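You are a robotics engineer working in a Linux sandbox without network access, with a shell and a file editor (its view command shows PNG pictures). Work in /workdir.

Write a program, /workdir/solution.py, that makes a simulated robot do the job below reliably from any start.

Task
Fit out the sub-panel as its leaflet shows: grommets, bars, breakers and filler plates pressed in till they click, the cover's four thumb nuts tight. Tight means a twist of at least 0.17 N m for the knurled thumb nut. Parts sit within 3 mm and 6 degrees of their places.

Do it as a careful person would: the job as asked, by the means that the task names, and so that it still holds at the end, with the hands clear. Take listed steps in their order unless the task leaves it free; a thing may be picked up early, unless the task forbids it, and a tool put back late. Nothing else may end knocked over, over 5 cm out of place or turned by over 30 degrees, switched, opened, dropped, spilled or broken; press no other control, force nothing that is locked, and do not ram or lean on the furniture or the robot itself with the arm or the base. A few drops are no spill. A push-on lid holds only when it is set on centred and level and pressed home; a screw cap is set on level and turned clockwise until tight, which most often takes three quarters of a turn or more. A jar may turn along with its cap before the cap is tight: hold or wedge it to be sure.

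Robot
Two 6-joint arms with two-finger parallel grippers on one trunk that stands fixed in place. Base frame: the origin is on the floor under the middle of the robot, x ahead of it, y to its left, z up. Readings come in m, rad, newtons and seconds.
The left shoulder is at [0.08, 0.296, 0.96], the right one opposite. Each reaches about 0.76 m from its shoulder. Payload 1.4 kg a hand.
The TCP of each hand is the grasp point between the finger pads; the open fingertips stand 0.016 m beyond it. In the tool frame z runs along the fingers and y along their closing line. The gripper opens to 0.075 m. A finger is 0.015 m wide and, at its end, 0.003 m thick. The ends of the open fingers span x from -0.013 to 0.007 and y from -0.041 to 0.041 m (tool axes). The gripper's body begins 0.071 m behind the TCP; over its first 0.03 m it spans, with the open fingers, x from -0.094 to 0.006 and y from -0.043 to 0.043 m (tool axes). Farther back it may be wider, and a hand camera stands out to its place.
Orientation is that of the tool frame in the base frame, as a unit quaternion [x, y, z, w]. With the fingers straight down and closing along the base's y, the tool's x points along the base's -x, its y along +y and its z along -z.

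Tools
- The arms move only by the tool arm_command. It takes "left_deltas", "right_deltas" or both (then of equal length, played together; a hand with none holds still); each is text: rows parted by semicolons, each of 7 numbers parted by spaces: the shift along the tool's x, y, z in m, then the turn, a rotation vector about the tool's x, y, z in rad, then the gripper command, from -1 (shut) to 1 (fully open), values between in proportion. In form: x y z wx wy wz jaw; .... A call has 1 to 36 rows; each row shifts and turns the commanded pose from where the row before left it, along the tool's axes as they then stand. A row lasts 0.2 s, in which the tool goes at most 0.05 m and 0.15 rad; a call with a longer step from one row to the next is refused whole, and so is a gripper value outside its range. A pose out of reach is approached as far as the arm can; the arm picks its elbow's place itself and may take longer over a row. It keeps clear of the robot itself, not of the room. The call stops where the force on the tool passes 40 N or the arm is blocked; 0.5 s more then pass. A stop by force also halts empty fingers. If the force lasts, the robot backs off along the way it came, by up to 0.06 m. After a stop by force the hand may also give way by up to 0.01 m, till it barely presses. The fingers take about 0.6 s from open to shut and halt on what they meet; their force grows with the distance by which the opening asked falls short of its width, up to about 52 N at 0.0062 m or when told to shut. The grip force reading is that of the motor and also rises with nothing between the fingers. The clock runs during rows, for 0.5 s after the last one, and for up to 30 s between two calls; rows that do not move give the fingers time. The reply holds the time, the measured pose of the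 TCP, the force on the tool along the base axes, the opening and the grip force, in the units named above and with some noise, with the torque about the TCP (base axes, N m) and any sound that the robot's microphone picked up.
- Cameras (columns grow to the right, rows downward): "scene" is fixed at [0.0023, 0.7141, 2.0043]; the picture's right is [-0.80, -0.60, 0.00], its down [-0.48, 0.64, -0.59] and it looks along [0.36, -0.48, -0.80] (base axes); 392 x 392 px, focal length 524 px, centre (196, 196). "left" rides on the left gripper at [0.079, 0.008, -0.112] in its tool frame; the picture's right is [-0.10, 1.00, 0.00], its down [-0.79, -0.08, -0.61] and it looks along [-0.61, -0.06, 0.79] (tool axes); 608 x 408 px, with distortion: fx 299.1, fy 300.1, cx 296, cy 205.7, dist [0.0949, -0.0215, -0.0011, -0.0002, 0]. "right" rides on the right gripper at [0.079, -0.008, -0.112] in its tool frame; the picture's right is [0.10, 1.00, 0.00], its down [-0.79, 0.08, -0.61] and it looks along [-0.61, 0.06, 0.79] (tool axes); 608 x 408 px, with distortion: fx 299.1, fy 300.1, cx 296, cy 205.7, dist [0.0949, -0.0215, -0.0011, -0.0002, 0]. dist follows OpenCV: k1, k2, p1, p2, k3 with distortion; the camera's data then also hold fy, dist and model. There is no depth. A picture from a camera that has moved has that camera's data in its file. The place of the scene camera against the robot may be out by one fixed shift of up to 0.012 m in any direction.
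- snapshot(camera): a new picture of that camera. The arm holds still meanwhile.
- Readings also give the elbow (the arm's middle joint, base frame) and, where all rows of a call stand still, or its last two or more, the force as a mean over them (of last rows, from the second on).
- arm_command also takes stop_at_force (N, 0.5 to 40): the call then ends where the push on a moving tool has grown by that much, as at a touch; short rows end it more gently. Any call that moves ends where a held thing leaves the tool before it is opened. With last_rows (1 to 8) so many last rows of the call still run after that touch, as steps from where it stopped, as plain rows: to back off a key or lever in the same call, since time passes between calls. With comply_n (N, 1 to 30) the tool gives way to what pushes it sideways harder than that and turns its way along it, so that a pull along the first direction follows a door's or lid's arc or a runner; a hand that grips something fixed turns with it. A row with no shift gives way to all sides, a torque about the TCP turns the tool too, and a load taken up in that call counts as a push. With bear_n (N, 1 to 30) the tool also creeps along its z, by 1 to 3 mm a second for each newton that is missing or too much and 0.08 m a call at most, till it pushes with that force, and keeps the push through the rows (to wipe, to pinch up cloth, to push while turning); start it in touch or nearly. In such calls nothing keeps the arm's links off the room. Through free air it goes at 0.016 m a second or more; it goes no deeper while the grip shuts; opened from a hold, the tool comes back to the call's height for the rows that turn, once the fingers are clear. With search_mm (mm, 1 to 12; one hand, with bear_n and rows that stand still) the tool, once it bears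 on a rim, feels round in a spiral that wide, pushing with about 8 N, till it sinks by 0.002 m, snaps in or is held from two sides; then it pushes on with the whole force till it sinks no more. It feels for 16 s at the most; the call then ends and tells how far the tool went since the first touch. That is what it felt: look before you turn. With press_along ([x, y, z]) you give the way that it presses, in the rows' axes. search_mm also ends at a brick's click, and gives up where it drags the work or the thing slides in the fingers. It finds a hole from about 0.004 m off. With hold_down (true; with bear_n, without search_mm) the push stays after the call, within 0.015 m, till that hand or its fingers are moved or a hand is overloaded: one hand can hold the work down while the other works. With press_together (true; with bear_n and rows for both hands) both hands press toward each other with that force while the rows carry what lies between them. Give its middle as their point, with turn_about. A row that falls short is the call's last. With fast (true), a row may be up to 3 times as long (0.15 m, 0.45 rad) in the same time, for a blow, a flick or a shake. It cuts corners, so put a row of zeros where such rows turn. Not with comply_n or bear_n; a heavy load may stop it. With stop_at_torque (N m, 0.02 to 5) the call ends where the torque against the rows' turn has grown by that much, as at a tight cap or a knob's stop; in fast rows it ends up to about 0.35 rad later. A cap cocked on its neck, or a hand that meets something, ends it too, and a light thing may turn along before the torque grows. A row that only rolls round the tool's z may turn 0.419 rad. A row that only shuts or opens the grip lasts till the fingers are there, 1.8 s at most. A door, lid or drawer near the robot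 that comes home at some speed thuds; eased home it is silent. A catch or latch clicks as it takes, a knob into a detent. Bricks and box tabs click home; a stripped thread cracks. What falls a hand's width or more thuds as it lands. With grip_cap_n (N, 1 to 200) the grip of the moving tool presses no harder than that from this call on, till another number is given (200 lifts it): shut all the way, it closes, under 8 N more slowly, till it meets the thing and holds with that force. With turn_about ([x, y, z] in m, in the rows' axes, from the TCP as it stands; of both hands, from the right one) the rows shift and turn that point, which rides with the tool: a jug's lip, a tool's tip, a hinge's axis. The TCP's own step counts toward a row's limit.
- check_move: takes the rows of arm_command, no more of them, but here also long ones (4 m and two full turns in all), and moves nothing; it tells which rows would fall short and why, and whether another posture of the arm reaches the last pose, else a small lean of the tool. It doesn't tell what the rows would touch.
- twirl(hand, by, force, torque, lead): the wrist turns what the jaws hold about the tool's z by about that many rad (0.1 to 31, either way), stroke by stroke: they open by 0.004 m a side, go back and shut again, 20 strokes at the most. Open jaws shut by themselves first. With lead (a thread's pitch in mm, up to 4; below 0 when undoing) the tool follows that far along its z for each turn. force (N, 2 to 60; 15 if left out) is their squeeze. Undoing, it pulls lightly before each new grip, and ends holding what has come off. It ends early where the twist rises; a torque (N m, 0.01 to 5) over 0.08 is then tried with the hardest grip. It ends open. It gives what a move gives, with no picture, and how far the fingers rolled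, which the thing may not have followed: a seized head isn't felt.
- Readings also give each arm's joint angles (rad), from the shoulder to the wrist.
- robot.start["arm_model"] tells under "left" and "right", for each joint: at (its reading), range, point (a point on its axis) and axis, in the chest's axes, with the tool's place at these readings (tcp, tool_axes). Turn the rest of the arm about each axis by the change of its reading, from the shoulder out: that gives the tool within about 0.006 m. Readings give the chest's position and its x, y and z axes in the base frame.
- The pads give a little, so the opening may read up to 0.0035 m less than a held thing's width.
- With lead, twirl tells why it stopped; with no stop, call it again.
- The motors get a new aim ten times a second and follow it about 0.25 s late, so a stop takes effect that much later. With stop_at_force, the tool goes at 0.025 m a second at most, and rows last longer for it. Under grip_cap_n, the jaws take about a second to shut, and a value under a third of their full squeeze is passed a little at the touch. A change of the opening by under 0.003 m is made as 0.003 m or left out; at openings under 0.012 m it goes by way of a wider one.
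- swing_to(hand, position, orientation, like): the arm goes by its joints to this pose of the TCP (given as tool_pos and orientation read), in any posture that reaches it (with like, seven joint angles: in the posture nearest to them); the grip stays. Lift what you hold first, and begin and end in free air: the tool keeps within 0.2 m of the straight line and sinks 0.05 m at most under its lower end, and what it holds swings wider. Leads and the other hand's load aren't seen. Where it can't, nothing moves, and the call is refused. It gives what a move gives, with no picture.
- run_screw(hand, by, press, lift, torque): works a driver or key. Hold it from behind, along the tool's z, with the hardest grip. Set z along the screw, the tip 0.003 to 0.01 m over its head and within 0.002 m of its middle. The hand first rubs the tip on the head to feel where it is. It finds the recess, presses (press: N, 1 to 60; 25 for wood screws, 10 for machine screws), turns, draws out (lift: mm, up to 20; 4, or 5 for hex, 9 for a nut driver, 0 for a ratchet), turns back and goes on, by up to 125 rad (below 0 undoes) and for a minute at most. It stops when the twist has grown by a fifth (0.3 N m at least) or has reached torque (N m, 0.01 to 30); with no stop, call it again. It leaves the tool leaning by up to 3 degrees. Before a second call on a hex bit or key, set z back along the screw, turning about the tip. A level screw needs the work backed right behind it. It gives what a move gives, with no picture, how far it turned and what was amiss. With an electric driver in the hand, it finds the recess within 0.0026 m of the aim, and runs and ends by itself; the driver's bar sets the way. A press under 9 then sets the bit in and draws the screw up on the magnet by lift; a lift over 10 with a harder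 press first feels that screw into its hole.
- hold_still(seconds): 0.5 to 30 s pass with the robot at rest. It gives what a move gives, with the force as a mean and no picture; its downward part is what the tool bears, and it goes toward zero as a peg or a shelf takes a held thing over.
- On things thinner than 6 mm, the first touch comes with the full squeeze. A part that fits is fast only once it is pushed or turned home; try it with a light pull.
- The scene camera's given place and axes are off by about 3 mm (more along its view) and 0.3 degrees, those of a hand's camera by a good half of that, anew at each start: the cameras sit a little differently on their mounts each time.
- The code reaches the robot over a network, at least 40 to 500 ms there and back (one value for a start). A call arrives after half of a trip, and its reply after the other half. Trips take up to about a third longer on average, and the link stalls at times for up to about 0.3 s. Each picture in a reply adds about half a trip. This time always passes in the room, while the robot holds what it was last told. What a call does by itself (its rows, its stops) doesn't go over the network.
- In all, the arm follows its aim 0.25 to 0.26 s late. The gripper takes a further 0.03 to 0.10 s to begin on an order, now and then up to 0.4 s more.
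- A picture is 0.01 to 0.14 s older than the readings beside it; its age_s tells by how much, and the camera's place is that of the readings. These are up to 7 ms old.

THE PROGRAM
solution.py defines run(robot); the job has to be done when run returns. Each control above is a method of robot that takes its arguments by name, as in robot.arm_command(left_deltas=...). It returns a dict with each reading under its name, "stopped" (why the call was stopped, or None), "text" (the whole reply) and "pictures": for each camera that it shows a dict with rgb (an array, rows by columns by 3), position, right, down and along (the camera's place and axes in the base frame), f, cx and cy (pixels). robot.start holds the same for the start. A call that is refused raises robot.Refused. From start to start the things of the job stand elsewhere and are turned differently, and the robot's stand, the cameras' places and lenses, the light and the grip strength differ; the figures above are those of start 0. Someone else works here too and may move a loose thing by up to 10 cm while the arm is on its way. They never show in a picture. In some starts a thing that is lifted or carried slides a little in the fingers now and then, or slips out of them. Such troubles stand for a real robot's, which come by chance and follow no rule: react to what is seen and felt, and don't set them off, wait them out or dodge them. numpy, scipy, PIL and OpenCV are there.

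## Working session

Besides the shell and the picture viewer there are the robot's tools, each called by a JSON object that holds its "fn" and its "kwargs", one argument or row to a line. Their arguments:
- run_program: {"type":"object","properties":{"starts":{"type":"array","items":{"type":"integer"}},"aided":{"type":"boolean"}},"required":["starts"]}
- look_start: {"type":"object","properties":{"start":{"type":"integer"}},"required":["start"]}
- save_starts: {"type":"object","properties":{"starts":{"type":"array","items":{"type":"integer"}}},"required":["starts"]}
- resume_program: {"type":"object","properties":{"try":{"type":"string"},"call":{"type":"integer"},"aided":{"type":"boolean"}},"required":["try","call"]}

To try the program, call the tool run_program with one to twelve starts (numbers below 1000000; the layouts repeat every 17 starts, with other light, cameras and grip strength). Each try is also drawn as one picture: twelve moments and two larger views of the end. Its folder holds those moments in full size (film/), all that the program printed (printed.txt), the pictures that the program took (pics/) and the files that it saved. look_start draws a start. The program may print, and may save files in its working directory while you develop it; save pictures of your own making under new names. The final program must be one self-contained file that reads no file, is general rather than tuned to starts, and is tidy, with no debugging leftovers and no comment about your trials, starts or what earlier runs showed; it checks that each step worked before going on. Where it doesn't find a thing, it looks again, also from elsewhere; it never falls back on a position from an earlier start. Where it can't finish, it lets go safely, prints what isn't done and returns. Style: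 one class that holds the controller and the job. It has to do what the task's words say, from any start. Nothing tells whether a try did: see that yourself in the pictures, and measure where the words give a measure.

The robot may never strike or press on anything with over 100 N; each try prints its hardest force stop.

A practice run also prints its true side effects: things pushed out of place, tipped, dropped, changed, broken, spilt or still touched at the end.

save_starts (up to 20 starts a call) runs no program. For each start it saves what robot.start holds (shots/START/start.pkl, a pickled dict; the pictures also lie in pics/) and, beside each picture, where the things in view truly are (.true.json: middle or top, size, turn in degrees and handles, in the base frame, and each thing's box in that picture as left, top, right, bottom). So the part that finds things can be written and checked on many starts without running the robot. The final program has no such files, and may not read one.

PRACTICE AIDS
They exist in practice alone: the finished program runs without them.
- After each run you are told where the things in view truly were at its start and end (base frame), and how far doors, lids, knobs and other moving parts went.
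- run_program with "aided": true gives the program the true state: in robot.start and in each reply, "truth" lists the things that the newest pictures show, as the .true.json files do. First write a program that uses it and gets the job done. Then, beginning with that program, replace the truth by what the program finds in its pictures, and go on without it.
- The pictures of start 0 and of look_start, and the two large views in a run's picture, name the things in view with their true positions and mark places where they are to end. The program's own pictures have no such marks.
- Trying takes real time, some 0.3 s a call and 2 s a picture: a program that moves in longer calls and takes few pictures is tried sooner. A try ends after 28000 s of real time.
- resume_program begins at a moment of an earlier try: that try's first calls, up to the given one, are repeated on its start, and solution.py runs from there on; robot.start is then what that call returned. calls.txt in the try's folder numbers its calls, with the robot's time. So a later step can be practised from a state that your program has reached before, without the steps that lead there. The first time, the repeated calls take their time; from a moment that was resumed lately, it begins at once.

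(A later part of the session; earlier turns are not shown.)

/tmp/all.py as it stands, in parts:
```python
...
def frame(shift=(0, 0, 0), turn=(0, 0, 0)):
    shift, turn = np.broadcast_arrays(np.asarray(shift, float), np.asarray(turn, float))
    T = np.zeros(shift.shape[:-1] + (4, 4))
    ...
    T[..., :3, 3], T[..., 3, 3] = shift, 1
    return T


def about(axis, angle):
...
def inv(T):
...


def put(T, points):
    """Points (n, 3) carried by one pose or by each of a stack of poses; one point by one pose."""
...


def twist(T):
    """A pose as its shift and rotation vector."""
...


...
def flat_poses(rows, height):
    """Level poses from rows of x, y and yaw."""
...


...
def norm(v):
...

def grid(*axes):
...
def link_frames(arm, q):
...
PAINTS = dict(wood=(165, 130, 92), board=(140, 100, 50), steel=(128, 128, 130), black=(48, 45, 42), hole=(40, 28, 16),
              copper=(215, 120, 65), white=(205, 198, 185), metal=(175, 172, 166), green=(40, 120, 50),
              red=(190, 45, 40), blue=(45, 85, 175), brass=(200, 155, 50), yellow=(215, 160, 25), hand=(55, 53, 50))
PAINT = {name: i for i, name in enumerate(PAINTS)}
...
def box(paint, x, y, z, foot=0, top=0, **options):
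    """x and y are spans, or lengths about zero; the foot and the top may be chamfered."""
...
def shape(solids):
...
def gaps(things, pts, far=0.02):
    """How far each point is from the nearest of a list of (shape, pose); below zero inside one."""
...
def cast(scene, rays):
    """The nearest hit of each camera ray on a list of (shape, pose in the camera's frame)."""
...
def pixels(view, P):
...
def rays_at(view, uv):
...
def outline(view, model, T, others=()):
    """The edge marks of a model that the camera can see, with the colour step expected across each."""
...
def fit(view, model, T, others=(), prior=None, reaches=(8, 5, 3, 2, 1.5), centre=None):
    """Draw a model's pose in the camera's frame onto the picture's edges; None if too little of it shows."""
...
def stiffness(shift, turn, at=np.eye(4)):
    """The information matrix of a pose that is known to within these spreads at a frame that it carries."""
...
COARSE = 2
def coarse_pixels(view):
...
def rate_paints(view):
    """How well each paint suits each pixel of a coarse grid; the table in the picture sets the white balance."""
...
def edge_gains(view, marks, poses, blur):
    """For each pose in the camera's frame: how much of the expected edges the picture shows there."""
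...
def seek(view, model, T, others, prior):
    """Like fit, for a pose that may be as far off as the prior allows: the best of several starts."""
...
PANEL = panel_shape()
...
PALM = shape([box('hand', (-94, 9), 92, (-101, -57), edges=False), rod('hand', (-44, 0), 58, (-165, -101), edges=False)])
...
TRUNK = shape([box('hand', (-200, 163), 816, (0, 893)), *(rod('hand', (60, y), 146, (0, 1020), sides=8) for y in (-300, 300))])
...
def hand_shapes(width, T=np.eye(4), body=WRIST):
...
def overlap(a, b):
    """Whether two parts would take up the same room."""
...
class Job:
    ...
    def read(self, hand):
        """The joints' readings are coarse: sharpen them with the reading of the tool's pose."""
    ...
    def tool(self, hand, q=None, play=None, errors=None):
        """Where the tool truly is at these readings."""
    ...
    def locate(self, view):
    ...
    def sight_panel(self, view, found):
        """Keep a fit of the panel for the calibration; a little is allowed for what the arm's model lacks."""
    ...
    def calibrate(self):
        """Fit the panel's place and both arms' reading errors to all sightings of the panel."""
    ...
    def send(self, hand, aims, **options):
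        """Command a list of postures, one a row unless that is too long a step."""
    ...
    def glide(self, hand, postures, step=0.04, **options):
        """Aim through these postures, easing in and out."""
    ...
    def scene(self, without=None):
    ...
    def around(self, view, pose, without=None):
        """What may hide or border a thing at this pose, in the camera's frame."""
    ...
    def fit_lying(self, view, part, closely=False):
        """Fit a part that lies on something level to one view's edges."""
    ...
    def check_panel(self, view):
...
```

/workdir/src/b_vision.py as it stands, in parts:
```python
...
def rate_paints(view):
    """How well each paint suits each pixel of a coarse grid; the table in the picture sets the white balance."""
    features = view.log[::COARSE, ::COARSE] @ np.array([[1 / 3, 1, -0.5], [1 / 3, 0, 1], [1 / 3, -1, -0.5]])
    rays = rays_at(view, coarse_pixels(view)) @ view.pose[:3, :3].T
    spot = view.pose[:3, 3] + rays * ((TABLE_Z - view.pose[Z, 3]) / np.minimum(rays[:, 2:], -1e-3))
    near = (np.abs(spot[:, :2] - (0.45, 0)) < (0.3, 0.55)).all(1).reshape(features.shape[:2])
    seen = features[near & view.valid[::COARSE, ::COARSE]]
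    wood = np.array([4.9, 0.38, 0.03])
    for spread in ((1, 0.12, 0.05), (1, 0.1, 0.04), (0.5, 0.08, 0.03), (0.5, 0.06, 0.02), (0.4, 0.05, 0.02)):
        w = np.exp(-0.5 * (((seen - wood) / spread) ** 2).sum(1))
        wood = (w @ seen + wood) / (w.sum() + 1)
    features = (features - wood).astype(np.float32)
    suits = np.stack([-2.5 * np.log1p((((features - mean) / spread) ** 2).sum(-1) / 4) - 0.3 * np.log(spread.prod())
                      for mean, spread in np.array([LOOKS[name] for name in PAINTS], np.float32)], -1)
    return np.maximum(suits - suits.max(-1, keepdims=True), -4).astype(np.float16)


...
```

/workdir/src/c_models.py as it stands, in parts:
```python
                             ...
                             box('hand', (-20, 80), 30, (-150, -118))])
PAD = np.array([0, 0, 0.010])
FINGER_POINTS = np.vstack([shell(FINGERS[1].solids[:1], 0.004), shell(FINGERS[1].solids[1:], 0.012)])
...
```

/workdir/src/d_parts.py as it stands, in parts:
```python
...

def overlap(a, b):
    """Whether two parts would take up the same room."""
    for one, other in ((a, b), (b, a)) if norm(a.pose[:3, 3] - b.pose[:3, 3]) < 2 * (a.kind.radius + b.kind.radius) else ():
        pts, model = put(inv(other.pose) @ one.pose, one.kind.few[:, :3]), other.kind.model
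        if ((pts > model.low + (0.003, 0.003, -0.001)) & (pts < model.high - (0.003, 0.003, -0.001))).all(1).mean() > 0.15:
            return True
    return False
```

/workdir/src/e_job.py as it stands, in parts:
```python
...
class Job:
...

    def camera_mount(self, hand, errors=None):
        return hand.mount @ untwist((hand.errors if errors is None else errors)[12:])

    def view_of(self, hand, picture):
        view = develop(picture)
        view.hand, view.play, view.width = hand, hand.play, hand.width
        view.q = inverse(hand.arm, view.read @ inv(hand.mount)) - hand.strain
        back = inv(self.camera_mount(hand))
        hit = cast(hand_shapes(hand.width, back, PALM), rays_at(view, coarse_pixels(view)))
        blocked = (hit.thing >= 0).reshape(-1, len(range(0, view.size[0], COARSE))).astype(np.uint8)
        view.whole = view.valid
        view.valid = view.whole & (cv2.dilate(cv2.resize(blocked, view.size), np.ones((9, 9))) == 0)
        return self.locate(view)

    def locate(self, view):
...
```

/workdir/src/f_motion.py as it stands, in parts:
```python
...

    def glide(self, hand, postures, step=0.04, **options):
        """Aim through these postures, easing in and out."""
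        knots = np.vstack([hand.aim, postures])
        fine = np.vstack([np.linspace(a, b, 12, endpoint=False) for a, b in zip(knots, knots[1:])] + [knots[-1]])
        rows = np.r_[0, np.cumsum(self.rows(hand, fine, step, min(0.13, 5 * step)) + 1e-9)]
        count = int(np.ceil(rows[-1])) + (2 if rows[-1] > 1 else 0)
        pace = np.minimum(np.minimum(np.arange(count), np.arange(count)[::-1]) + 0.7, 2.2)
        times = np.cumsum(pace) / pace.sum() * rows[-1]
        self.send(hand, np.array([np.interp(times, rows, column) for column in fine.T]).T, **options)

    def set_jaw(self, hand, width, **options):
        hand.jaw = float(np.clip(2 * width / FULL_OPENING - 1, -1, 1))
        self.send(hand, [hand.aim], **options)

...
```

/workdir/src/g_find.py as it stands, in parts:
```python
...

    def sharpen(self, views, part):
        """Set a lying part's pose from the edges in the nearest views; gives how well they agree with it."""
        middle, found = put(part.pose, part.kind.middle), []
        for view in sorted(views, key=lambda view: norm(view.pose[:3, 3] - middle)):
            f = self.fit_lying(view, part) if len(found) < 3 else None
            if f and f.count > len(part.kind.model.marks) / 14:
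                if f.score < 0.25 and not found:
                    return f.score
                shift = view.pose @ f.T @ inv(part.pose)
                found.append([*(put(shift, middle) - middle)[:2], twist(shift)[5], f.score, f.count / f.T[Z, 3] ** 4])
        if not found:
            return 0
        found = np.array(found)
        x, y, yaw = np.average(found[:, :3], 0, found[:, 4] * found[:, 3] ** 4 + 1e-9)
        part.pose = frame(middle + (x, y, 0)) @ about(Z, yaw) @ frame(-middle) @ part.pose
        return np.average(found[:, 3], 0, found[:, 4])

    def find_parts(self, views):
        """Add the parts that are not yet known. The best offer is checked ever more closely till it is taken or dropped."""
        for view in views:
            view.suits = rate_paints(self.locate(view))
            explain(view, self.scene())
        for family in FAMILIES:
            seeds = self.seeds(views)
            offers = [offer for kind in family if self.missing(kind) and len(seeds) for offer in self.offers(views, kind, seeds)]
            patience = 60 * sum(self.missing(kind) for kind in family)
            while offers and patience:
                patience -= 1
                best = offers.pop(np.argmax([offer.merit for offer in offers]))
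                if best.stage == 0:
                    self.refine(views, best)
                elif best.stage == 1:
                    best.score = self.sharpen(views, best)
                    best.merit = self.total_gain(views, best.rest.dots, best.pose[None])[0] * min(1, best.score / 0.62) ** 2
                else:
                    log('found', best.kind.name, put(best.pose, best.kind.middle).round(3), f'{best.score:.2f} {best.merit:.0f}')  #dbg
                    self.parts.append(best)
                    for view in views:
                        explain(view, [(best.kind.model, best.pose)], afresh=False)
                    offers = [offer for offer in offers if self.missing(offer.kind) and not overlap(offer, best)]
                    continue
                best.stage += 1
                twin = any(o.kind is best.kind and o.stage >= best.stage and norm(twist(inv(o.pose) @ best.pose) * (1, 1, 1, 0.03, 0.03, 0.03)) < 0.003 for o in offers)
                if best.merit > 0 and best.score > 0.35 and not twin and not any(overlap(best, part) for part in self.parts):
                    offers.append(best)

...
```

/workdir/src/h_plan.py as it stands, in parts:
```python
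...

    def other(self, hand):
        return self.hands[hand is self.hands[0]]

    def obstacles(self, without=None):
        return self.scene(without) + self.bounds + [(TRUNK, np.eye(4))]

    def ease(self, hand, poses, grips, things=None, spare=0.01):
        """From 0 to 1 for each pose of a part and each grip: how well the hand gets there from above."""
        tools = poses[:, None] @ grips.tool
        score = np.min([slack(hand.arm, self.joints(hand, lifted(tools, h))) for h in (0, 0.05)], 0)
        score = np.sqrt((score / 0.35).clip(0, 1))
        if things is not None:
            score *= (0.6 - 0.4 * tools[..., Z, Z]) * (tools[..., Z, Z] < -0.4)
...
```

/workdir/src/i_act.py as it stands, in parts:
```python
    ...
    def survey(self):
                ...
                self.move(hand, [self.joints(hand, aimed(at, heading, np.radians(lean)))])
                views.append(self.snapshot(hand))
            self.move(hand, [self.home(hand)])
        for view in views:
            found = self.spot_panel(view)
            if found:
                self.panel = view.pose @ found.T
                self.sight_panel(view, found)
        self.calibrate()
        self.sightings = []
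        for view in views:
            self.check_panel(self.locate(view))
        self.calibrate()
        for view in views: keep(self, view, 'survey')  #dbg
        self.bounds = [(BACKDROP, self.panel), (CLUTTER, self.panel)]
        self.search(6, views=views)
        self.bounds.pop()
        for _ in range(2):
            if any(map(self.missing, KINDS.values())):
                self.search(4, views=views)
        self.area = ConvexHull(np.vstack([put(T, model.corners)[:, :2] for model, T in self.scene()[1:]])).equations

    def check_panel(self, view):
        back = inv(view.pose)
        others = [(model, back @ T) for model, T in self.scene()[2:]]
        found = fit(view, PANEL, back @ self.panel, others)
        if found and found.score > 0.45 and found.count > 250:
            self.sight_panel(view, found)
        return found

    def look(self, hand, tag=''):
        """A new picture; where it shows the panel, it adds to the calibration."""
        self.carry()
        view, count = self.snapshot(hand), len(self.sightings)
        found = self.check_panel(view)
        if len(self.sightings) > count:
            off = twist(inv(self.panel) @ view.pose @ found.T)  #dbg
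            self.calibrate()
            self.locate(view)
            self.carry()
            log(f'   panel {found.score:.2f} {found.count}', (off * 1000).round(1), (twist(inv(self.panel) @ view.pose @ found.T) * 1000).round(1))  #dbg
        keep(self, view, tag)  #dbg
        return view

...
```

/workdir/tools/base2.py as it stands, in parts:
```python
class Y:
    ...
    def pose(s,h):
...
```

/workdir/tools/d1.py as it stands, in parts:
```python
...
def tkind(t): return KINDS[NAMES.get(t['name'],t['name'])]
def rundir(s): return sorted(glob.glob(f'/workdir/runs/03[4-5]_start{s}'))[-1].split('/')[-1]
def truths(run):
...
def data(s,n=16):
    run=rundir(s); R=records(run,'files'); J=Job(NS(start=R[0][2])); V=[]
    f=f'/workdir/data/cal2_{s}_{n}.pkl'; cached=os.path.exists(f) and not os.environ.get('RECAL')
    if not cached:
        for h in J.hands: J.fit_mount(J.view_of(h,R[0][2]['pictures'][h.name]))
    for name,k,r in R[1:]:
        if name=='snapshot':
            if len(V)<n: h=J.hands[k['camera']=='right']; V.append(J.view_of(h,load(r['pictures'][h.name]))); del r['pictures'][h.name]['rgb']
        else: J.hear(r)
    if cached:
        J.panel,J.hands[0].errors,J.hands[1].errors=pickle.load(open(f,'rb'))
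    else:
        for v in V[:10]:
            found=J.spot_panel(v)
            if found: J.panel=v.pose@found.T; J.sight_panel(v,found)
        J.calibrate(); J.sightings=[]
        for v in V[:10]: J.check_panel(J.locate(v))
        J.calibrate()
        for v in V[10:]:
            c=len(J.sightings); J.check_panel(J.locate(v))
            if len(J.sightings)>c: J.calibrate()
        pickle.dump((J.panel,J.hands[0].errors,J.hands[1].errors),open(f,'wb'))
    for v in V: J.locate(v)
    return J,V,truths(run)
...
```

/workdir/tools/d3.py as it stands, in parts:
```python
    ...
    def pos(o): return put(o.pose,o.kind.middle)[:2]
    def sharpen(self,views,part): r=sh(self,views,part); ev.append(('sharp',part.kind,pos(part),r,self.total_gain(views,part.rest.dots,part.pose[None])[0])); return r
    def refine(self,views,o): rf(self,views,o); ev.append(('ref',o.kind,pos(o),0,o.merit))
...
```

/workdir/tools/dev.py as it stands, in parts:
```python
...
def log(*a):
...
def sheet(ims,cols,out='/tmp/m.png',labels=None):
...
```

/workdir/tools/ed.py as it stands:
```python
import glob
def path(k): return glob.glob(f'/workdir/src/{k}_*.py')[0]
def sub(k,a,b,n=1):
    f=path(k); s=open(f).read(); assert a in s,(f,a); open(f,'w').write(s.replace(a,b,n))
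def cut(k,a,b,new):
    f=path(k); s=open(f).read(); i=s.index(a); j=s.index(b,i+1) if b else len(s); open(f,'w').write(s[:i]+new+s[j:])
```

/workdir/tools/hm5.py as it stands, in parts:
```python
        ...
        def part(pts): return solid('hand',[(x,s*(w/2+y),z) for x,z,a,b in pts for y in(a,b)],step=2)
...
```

```bash
cd /workdir/tools
python3 - <<'E'
from ed import *
cut('f',"    def glide(","    def set_jaw",'''    def glide(self, hand, postures, step=0.04, **options):
        """Aim through these postures, easing in and out; after a long way, give the links time to catch up."""
        knots = np.vstack([hand.aim, postures])
        fine = np.vstack([np.linspace(a, b, 12, endpoint=False) for a, b in zip(knots, knots[1:])] + [knots[-1]])
        swing = np.abs(np.diff(fine[:, :3], axis=0)).max(1)
        rows = np.r_[0, np.cumsum(np.maximum(self.rows(hand, fine, step, min(0.13, 5 * step)), swing / 0.11) + 1e-9)]
        count = int(np.ceil(rows[-1])) + (2 if rows[-1] > 1 else 0)
        pace = np.minimum(np.minimum(np.arange(count), np.arange(count)[::-1]) + 0.7, 2.2)
        times = np.cumsum(np.r_[pace, np.zeros(min(5, int(swing.sum() / 0.1)))]) / pace.sum() * rows[-1]
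        self.send(hand, np.array([np.interp(times, rows, column) for column in fine.T]).T, **options)

''')
cut('i',"    def check_panel","    def look",'''    def check_panel(self, view, doubt=0.0):
        """Sight the panel where a view shows it, allowing for so much doubt about the way the camera points."""
        back = inv(view.pose)
        problem = view, PANEL, back @ self.panel, [(model, back @ T) for model, T in self.scene()[2:]]
        found = fit(*problem)
        if doubt and found and found.score < 0.5:
            found = seek(*problem, stiffness(0.006, doubt, inv(self.panel) @ view.pose @ frame((0, 0, -0.05))))
        if found and found.score > 0.45 and found.count > 250:
            self.sight_panel(view, found)
        return found

''')
sub('i',"""        self.calibrate()
        self.sightings = []
        for view in views:
            self.check_panel(self.locate(view))
        self.calibrate()
""","""        for doubt in (0.04, 0.015):
            self.calibrate()
            self.sightings = []
            for view in views:
                self.check_panel(self.locate(view), doubt)
        self.calibrate()
""")
cut('g',"    def sharpen","    def find_parts",'''    def sharpen(self, views, part):
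        """Set a lying part's pose from the edges in the nearest views; gives how well they agree with it."""
        kind, middle, seen = part.kind, put(part.pose, part.kind.middle), []
        for view in sorted(views, key=lambda view: norm(view.pose[:3, 3] - middle)):
            if len(seen) < 4 and np.abs(pixels(view, put(inv(view.pose), middle)) / view.size - 0.5).max() < 0.5 + kind.radius:
                marks = outline(view, kind.model, inv(view.pose) @ part.pose, self.around(view, part.pose, part))
                seen += [(view, marks)] * (len(marks.idx) > len(kind.model.marks) / 14)
        if not seen:
            return 0
        for span, count, blur in ((0.004 + min(kind.radius, 0.05) / 5, 9, 2), (0.002, 3, 1.2)):
            steps = np.linspace(-span, span, count)
            moves = frame(middle) @ flat_poses(grid(steps, steps, steps[::2] / kind.radius * 0.8 if kind.turns else [0]), 0) @ frame(-middle)
            gain = sum(edge_gains(view, marks, inv(view.pose) @ moves @ part.pose, blur) for view, marks in seen)
            part.pose = moves[gain.argmax()] @ part.pose
        part.edge = gain.max() / len(seen)  #dbg
        middle, found = put(part.pose, kind.middle), [(0, 0, 0, 0, 1e-9)]
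        for view, _ in seen:
            f = self.fit_lying(view, part)
            if f:
                shift = view.pose @ f.T @ inv(part.pose)
                found.append([*(put(shift, middle) - middle)[:2], twist(shift)[5], f.score, f.count / f.T[Z, 3] ** 2])
        found = np.array(found)
        part.scores = found[1:, 3]  #dbg
        x, y, yaw = np.average(found[:, :3], 0, found[:, 4] * found[:, 3] ** 4 + 1e-9)
        part.pose = frame(middle + (x, y, 0)) @ about(Z, yaw) @ frame(-middle) @ part.pose
        return np.average(found[:, 3], 0, found[:, 4] * found[:, 3] + 1e-9)

''')
s=open('d1.py').read()
s=s.replace("""        J.calibrate(); J.sightings=[]
        for v in V[:10]: J.check_panel(J.locate(v))
""","""        for doubt in (0.04,0.015):
            J.calibrate(); J.sightings=[]
            for v in V[:10]: J.check_panel(J.locate(v),doubt)
""").replace("runs/03[4-5]_start","runs/03[47]_start")
open('d1.py','w').write(s)
E
rm ../data/cal2_*; ./par d1.py '[17,18,19,20,21,23]' '[22,24,25,26,27,28]'
```

```text
17 38s 19 / 18 err 1.2 2.9 cover 0.55/224119 eaker 0.49/13071 l bar 0.54/9699 ommet 0.65/1590 303 MB
18 17s 19 / 16 err 1.0 2.3 cover 0.55/183748 eaker 0.56/18621 l bar 0.62/8791 ommet 0.60/1556 350 MB
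19 16s 19 / 19 err 0.8 2.1 cover 0.49/279770 eaker 0.52/10176 l bar 0.51/5176 ommet 0.51/1276 359 MB
20 13s 17 / 19 err 1.1 1.7 cover 0.46/135450 eaker 0.57/13299 l bar 0.58/9451 ommet 0.54/1757 359 MB
     MISS thumb nut [0.373, -0.531, 0.747] t0 -> none
     MISS thumb nut [0.355, 0.167, 0.747] t0 -> none
21 11s 19 / 19 err 0.7 1.4 cover 0.58/324779 eaker 0.49/5381 l bar 0.57/7104 ommet 0.58/1480 359 MB
23 37s 17 / 18 err 0.7 1.6 cover 0.62/536635 eaker 0.48/21852 l bar 0.44/8939 ommet 0.57/2130 359 MB
     MISS 20 A breaker [0.507, 0.194, 0.777] t0 -> none
     MISS 15 A breaker [0.482, 0.257, 0.777] t0 -> none
22 18s 19 / 19 err 0.7 1.4 cover 0.54/450838 eaker 0.46/13654 l bar 0.50/9801 ommet 0.53/1279 296 MB
24 24s 18 / 19 err 0.8 1.7 cover 0.61/313755 eaker 0.43/5160 l bar 0.58/6376 ommet 0.60/1888 349 MB
     MISS 20 A breaker [0.668, 0.048, 0.777] t0 -> none
25 32s 17 / 18 err 1.6 5.6 cover 0.57/349227 eaker 0.45/12461 l bar 0.53/5163 ommet 0.53/1238 356 MB
     MISS neutral bar [0.339, 0.216, 0.751] t0 -> none
     MISS filler plate [0.3, 0.337, 0.749] t0 -> none
26 16s 19 / 17 err 0.6 1.6 cover 0.59/229339 eaker 0.50/15226 l bar 0.58/8922 ommet 0.57/2447 356 MB
27 17s 19 / 16 err 0.8 1.8 cover 0.55/122193 eaker 0.52/13758 l bar 0.61/5583 ommet 0.57/999 358 MB
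28 36s 15 / 17 err 1.0 1.7 cover 0.56/314983 eaker 0.50/1276 l bar 0.54/7180 ommet 0.53/1705 361 MB
     MISS grommet [0.464, 0.303, 0.75] t0 -> none
     MISS neutral bar [0.563, 0.516, 0.748] t90 -> none
     MISS 20 A breaker [0.552, 0.426, 0.777] t0 -> none
     MISS thumb nut [0.355, 0.223, 0.747] t0 -> none
```

```bash
cd /workdir/tools; python3 - <<'E'
from ed import *
cut('d',"def overlap",None,'''def overlap(a, b):
    """Whether two parts would take up the same room."""
    near = norm(a.pose[:3, 3] - b.pose[:3, 3]) < 2 * (a.kind.radius + b.kind.radius)
    return near and any((gaps([(other.kind.model, other.pose)], put(one.pose, one.kind.few[:, :3])) < 0.001).mean() > 0.2
                        for one, other in ((a, b), (b, a)))
''')
E
cat > d10.py <<'E'
from d1 import *
ims=[];L=[]
for s,idx in eval(sys.argv[1]):
    J,V,TR=data(s,16)
    for i in idx:
        v=V[i]; S=rate_paints(v).astype(float); cols=np.array(list(PAINTS.values()),np.uint8); cols[PAINT['steel']]=(0,120,120); cols[PAINT['metal']]=(200,200,255); cols[PAINT['white']]=255
        im=np.where((S[...,0]>-1)[...,None],cols[0],cols[S.argmax(-1)]).astype(np.uint8)
        ims+=[cv2.rotate(v.rgb[::2,::2,::-1],1),cv2.rotate(im[...,::-1],1)]; L+=[f'{s} {i}','']
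sheet(ims,4,labels=L)
E
python3 d10.py '[(20,[11,5]),(28,[12,11,1,2]),(25,[0,1]),(23,[0,1])]'
```

```text
(no output)
```

View /tmp/m.png

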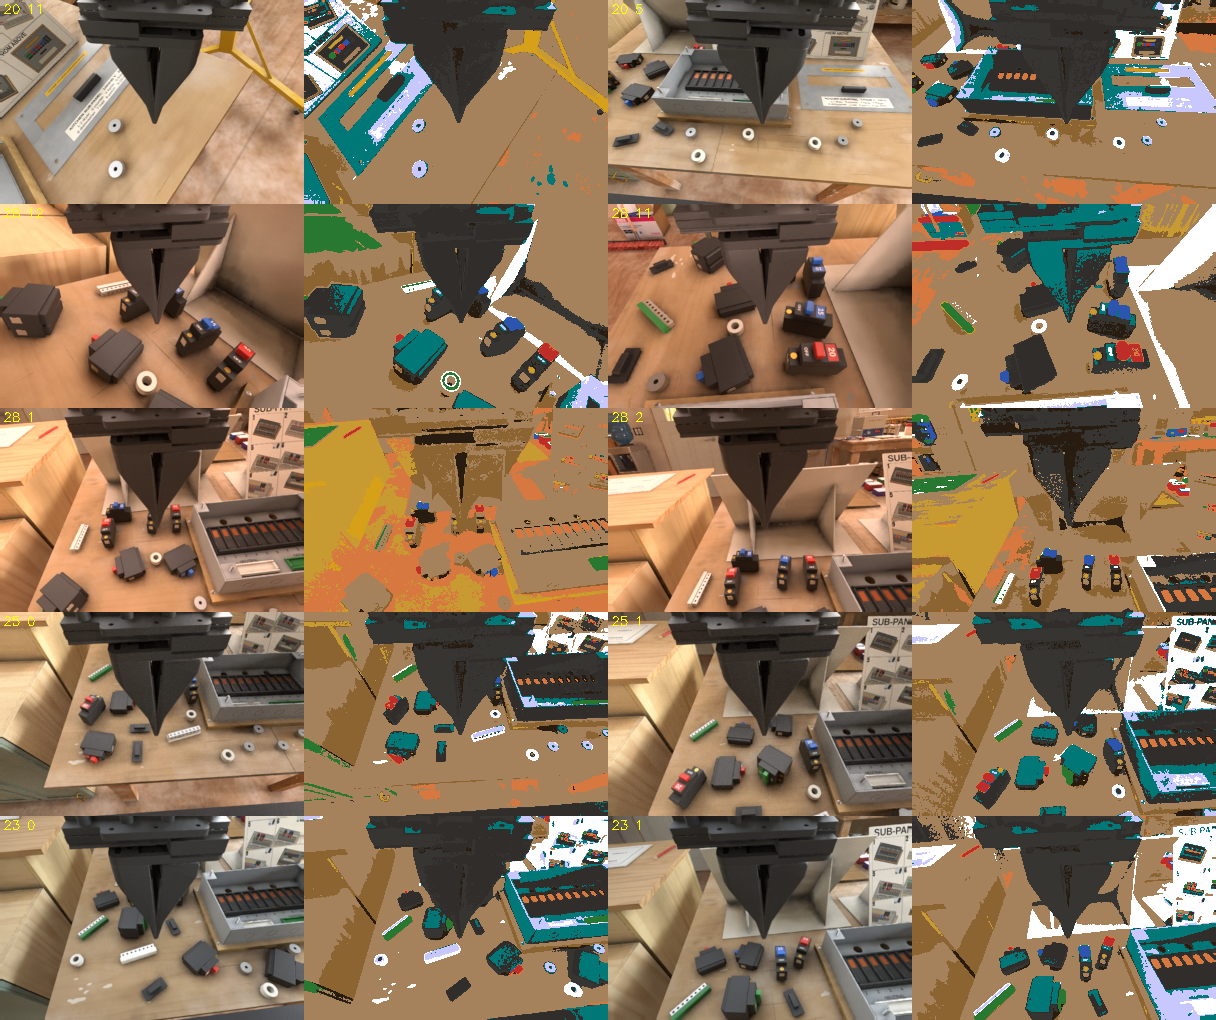

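```bash
cd /workdir/tools; python3 - <<'E'
from ed import *
sub('b',"""    wood = np.array([4.9, 0.38, 0.03])
    for spread in""","""    wood = np.quantile(np.vstack([seen, (4.9, 0.38, 0.03)]), (0.6, 0.75, 0.5), axis=0).diagonal()
    for spread in""")
sub('b',"""    suits = np.stack([-2.5 * np.log1p((((features - mean) / spread) ** 2).sum(-1) / 4) - 0.3 * np.log(spread.prod())""","""    trust = np.where(view.log[::COARSE, ::COARSE].max(-1, keepdims=True) > np.log(268), np.float32((1, 0.2, 0.01)), 1)
    suits = np.stack([-2.5 * np.log1p((trust * ((features - mean) / spread) ** 2).sum(-1) / 4) - 0.3 * np.log(spread.prod())""")
sub('b',"the table in the picture sets the white balance.","the table sets the white balance, and glare has no hue.")
sub('c',"PAD = np.array","""LIMBS = {1: shape([box('hand', 84, 84, (-42, 300), edges=False)]),
         2: shape([box('hand', (-92, 36), 76, (-36, 70), edges=False), box('hand', (-92, -24), 72, (70, 275), edges=False)]),
         3: shape([box('hand', 70, 76, (-35, 75), edges=False)])}
PAD = np.array""")
sub('e',"""        back = inv(self.camera_mount(hand))
        hit = cast(hand_shapes(hand.width, back, PALM), rays_at(view, coarse_pixels(view)))
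""","""        back = inv(self.locate(view).pose)
        robot = [(model, back @ T) for model, T in self.limbs(hand) + self.arm_shapes(self.other(hand)) + [(TRUNK, np.eye(4))]]
        hit = cast(hand_shapes(hand.width, inv(self.camera_mount(hand)), PALM) + robot, rays_at(view, coarse_pixels(view)))
""")
sub('e',"""np.ones((9, 9))) == 0)
        return self.locate(view)
""","""np.ones((9, 9))) == 0)
        return view
""")
sub('e',"    def camera_mount(",'''    def other(self, hand):
        return self.hands[hand is self.hands[0]]

    @staticmethod
    def limbs(hand, q=None):
        frames = link_frames(hand.arm, hand.q if q is None else q)
        return [(model, frames[joint]) for joint, model in LIMBS.items()]

    def arm_shapes(self, hand, q=None):
        return self.limbs(hand, q) + hand_shapes(hand.width, self.tool(hand, q))

    def camera_mount(''')
sub('h',"""    def other(self, hand):
        return self.hands[hand is self.hands[0]]

""","")
sub('g',"patience = 60 *","patience = 120 *")
E
rm ../data/cal2_*; ./par d1.py '[17,18,19,20,21,23]' '[22,24,25,26,27,28]'
```

```text
17 30s 19 / 18 err 1.1 2.9 cover 0.55/223001 eaker 0.55/8929 l bar 0.54/9705 ommet 0.64/1624 312 MB
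18 18s 19 / 16 err 1.0 2.3 cover 0.55/180346 eaker 0.56/18629 l bar 0.62/8679 ommet 0.60/1428 354 MB
19 15s 18 / 19 err 0.9 1.9 cover 0.49/250503 eaker 0.47/7885 l bar 0.50/5410 ommet 0.50/835 357 MB
     MISS thumb nut [0.588, -0.331, 0.747] t0 -> none
20 15s 18 / 19 err 0.9 1.7 cover 0.47/37027 eaker 0.56/7104 l bar 0.45/4707 ommet 0.54/1736 379 MB
     MISS thumb nut [0.373, -0.531, 0.747] t0 -> none
21 11s 19 / 19 err 0.7 1.3 cover 0.57/314125 eaker 0.49/3683 l bar 0.57/6731 ommet 0.58/1400 379 MB
23 15s 19 / 18 err 0.8 1.9 cover 0.62/490408 eaker 0.47/6220 l bar 0.44/8853 ommet 0.56/2095 379 MB
22 19s 19 / 19 err 0.7 1.4 cover 0.55/431278 eaker 0.46/13529 l bar 0.54/9775 ommet 0.60/1293 295 MB
24 27s 18 / 19 err 0.8 1.7 cover 0.61/322943 eaker 0.43/1338 l bar 0.58/6370 ommet 0.60/1557 349 MB
     MISS 20 A breaker [0.668, 0.048, 0.777] t0 -> none
     MISS 15 A breaker [0.47, 0.141, 0.777] t0 -> 15 A breaker d=3 t0 dy-179 sc 0.46
25 22s 19 / 18 err 1.2 3.2 cover 0.57/347868 eaker 0.44/9888 l bar 0.48/3704 ommet 0.53/1216 358 MB
26 13s 18 / 17 err 0.6 1.5 cover 0.59/225714 eaker 0.50/14755 l bar 0.58/9049 ommet 0.57/2174 358 MB
     MISS grommet [0.657, 0.049, 0.75] t0 -> none
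27 12s 19 / 16 err 0.8 1.9 cover 0.56/244749 eaker 0.52/13847 l bar 0.61/5669 ommet 0.57/2292 358 MB
28 15s 19 / 17 err 1.2 2.7 cover 0.54/285370 eaker 0.50/3511 l bar 0.49/5540 ommet 0.57/1535 358 MB
```

```bash
cd /workdir && wc -l src/* && ls tools runs | head -120
```

```text
   169 src/a_geom.py
   312 src/b_vision.py
    78 src/c_models.py
   178 src/d_parts.py
   160 src/e_job.py
   175 src/f_motion.py
   179 src/g_find.py
   107 src/h_plan.py
   271 src/i_act.py
   201 src/j_seat.py
    51 src/k_run.py
  1881 total
runs:
002_start1
003_start0
004_start0
005_start0
005_start1
005_start2
005_start3
005_start4
005_start5
005_start6
005_start7
005_start8
006_start10
006_start11
006_start12
006_start13
006_start14
006_start15
006_start16
006_start9
007_start15
007_start6
008_start0
009_start0
010_start0
011_start0
012_start0
013_start0
014_start0
015_start8
016_start8
017_start8
018_start0
019_start8
020_start8
021_start10
021_start6
021_start8
022_start8
023_start10
023_start6
024_start6
025_start10
025_start8
026_start10
026_start6
027_start6
028_start6
029_start6
030_start6
031_start6
032_start10
032_start11
032_start6
032_start8
033_start8
034_start17
034_start18
034_start19
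034_start20
034_start21
034_start22
034_start23
034_start24
034_start25
034_start26
034_start27
034_start28
x035_s24

tools:
a1.py
arm.py
ba.py
ba2.py
base.py
base2.py
build.py
cal3.py
cal4.py
calfit.py
crop.py
d1.py
d10.py
d2.py
d3.py
d4.py
d5.py
d6.py
d7.py
d8.py
d9.py
dbg.py
dev.py
ed.py
exp.py
full.py
hm.py
hm2.py
hm3.py
hm4.py
hm5.py
k1.py
k2.py
k3.py
k4.py
kin.py
lg
mont.py
p1.py
p2.py
panel_new.py
par
pm.py
res.py
seg
show.py
stats.py
t1.py
```

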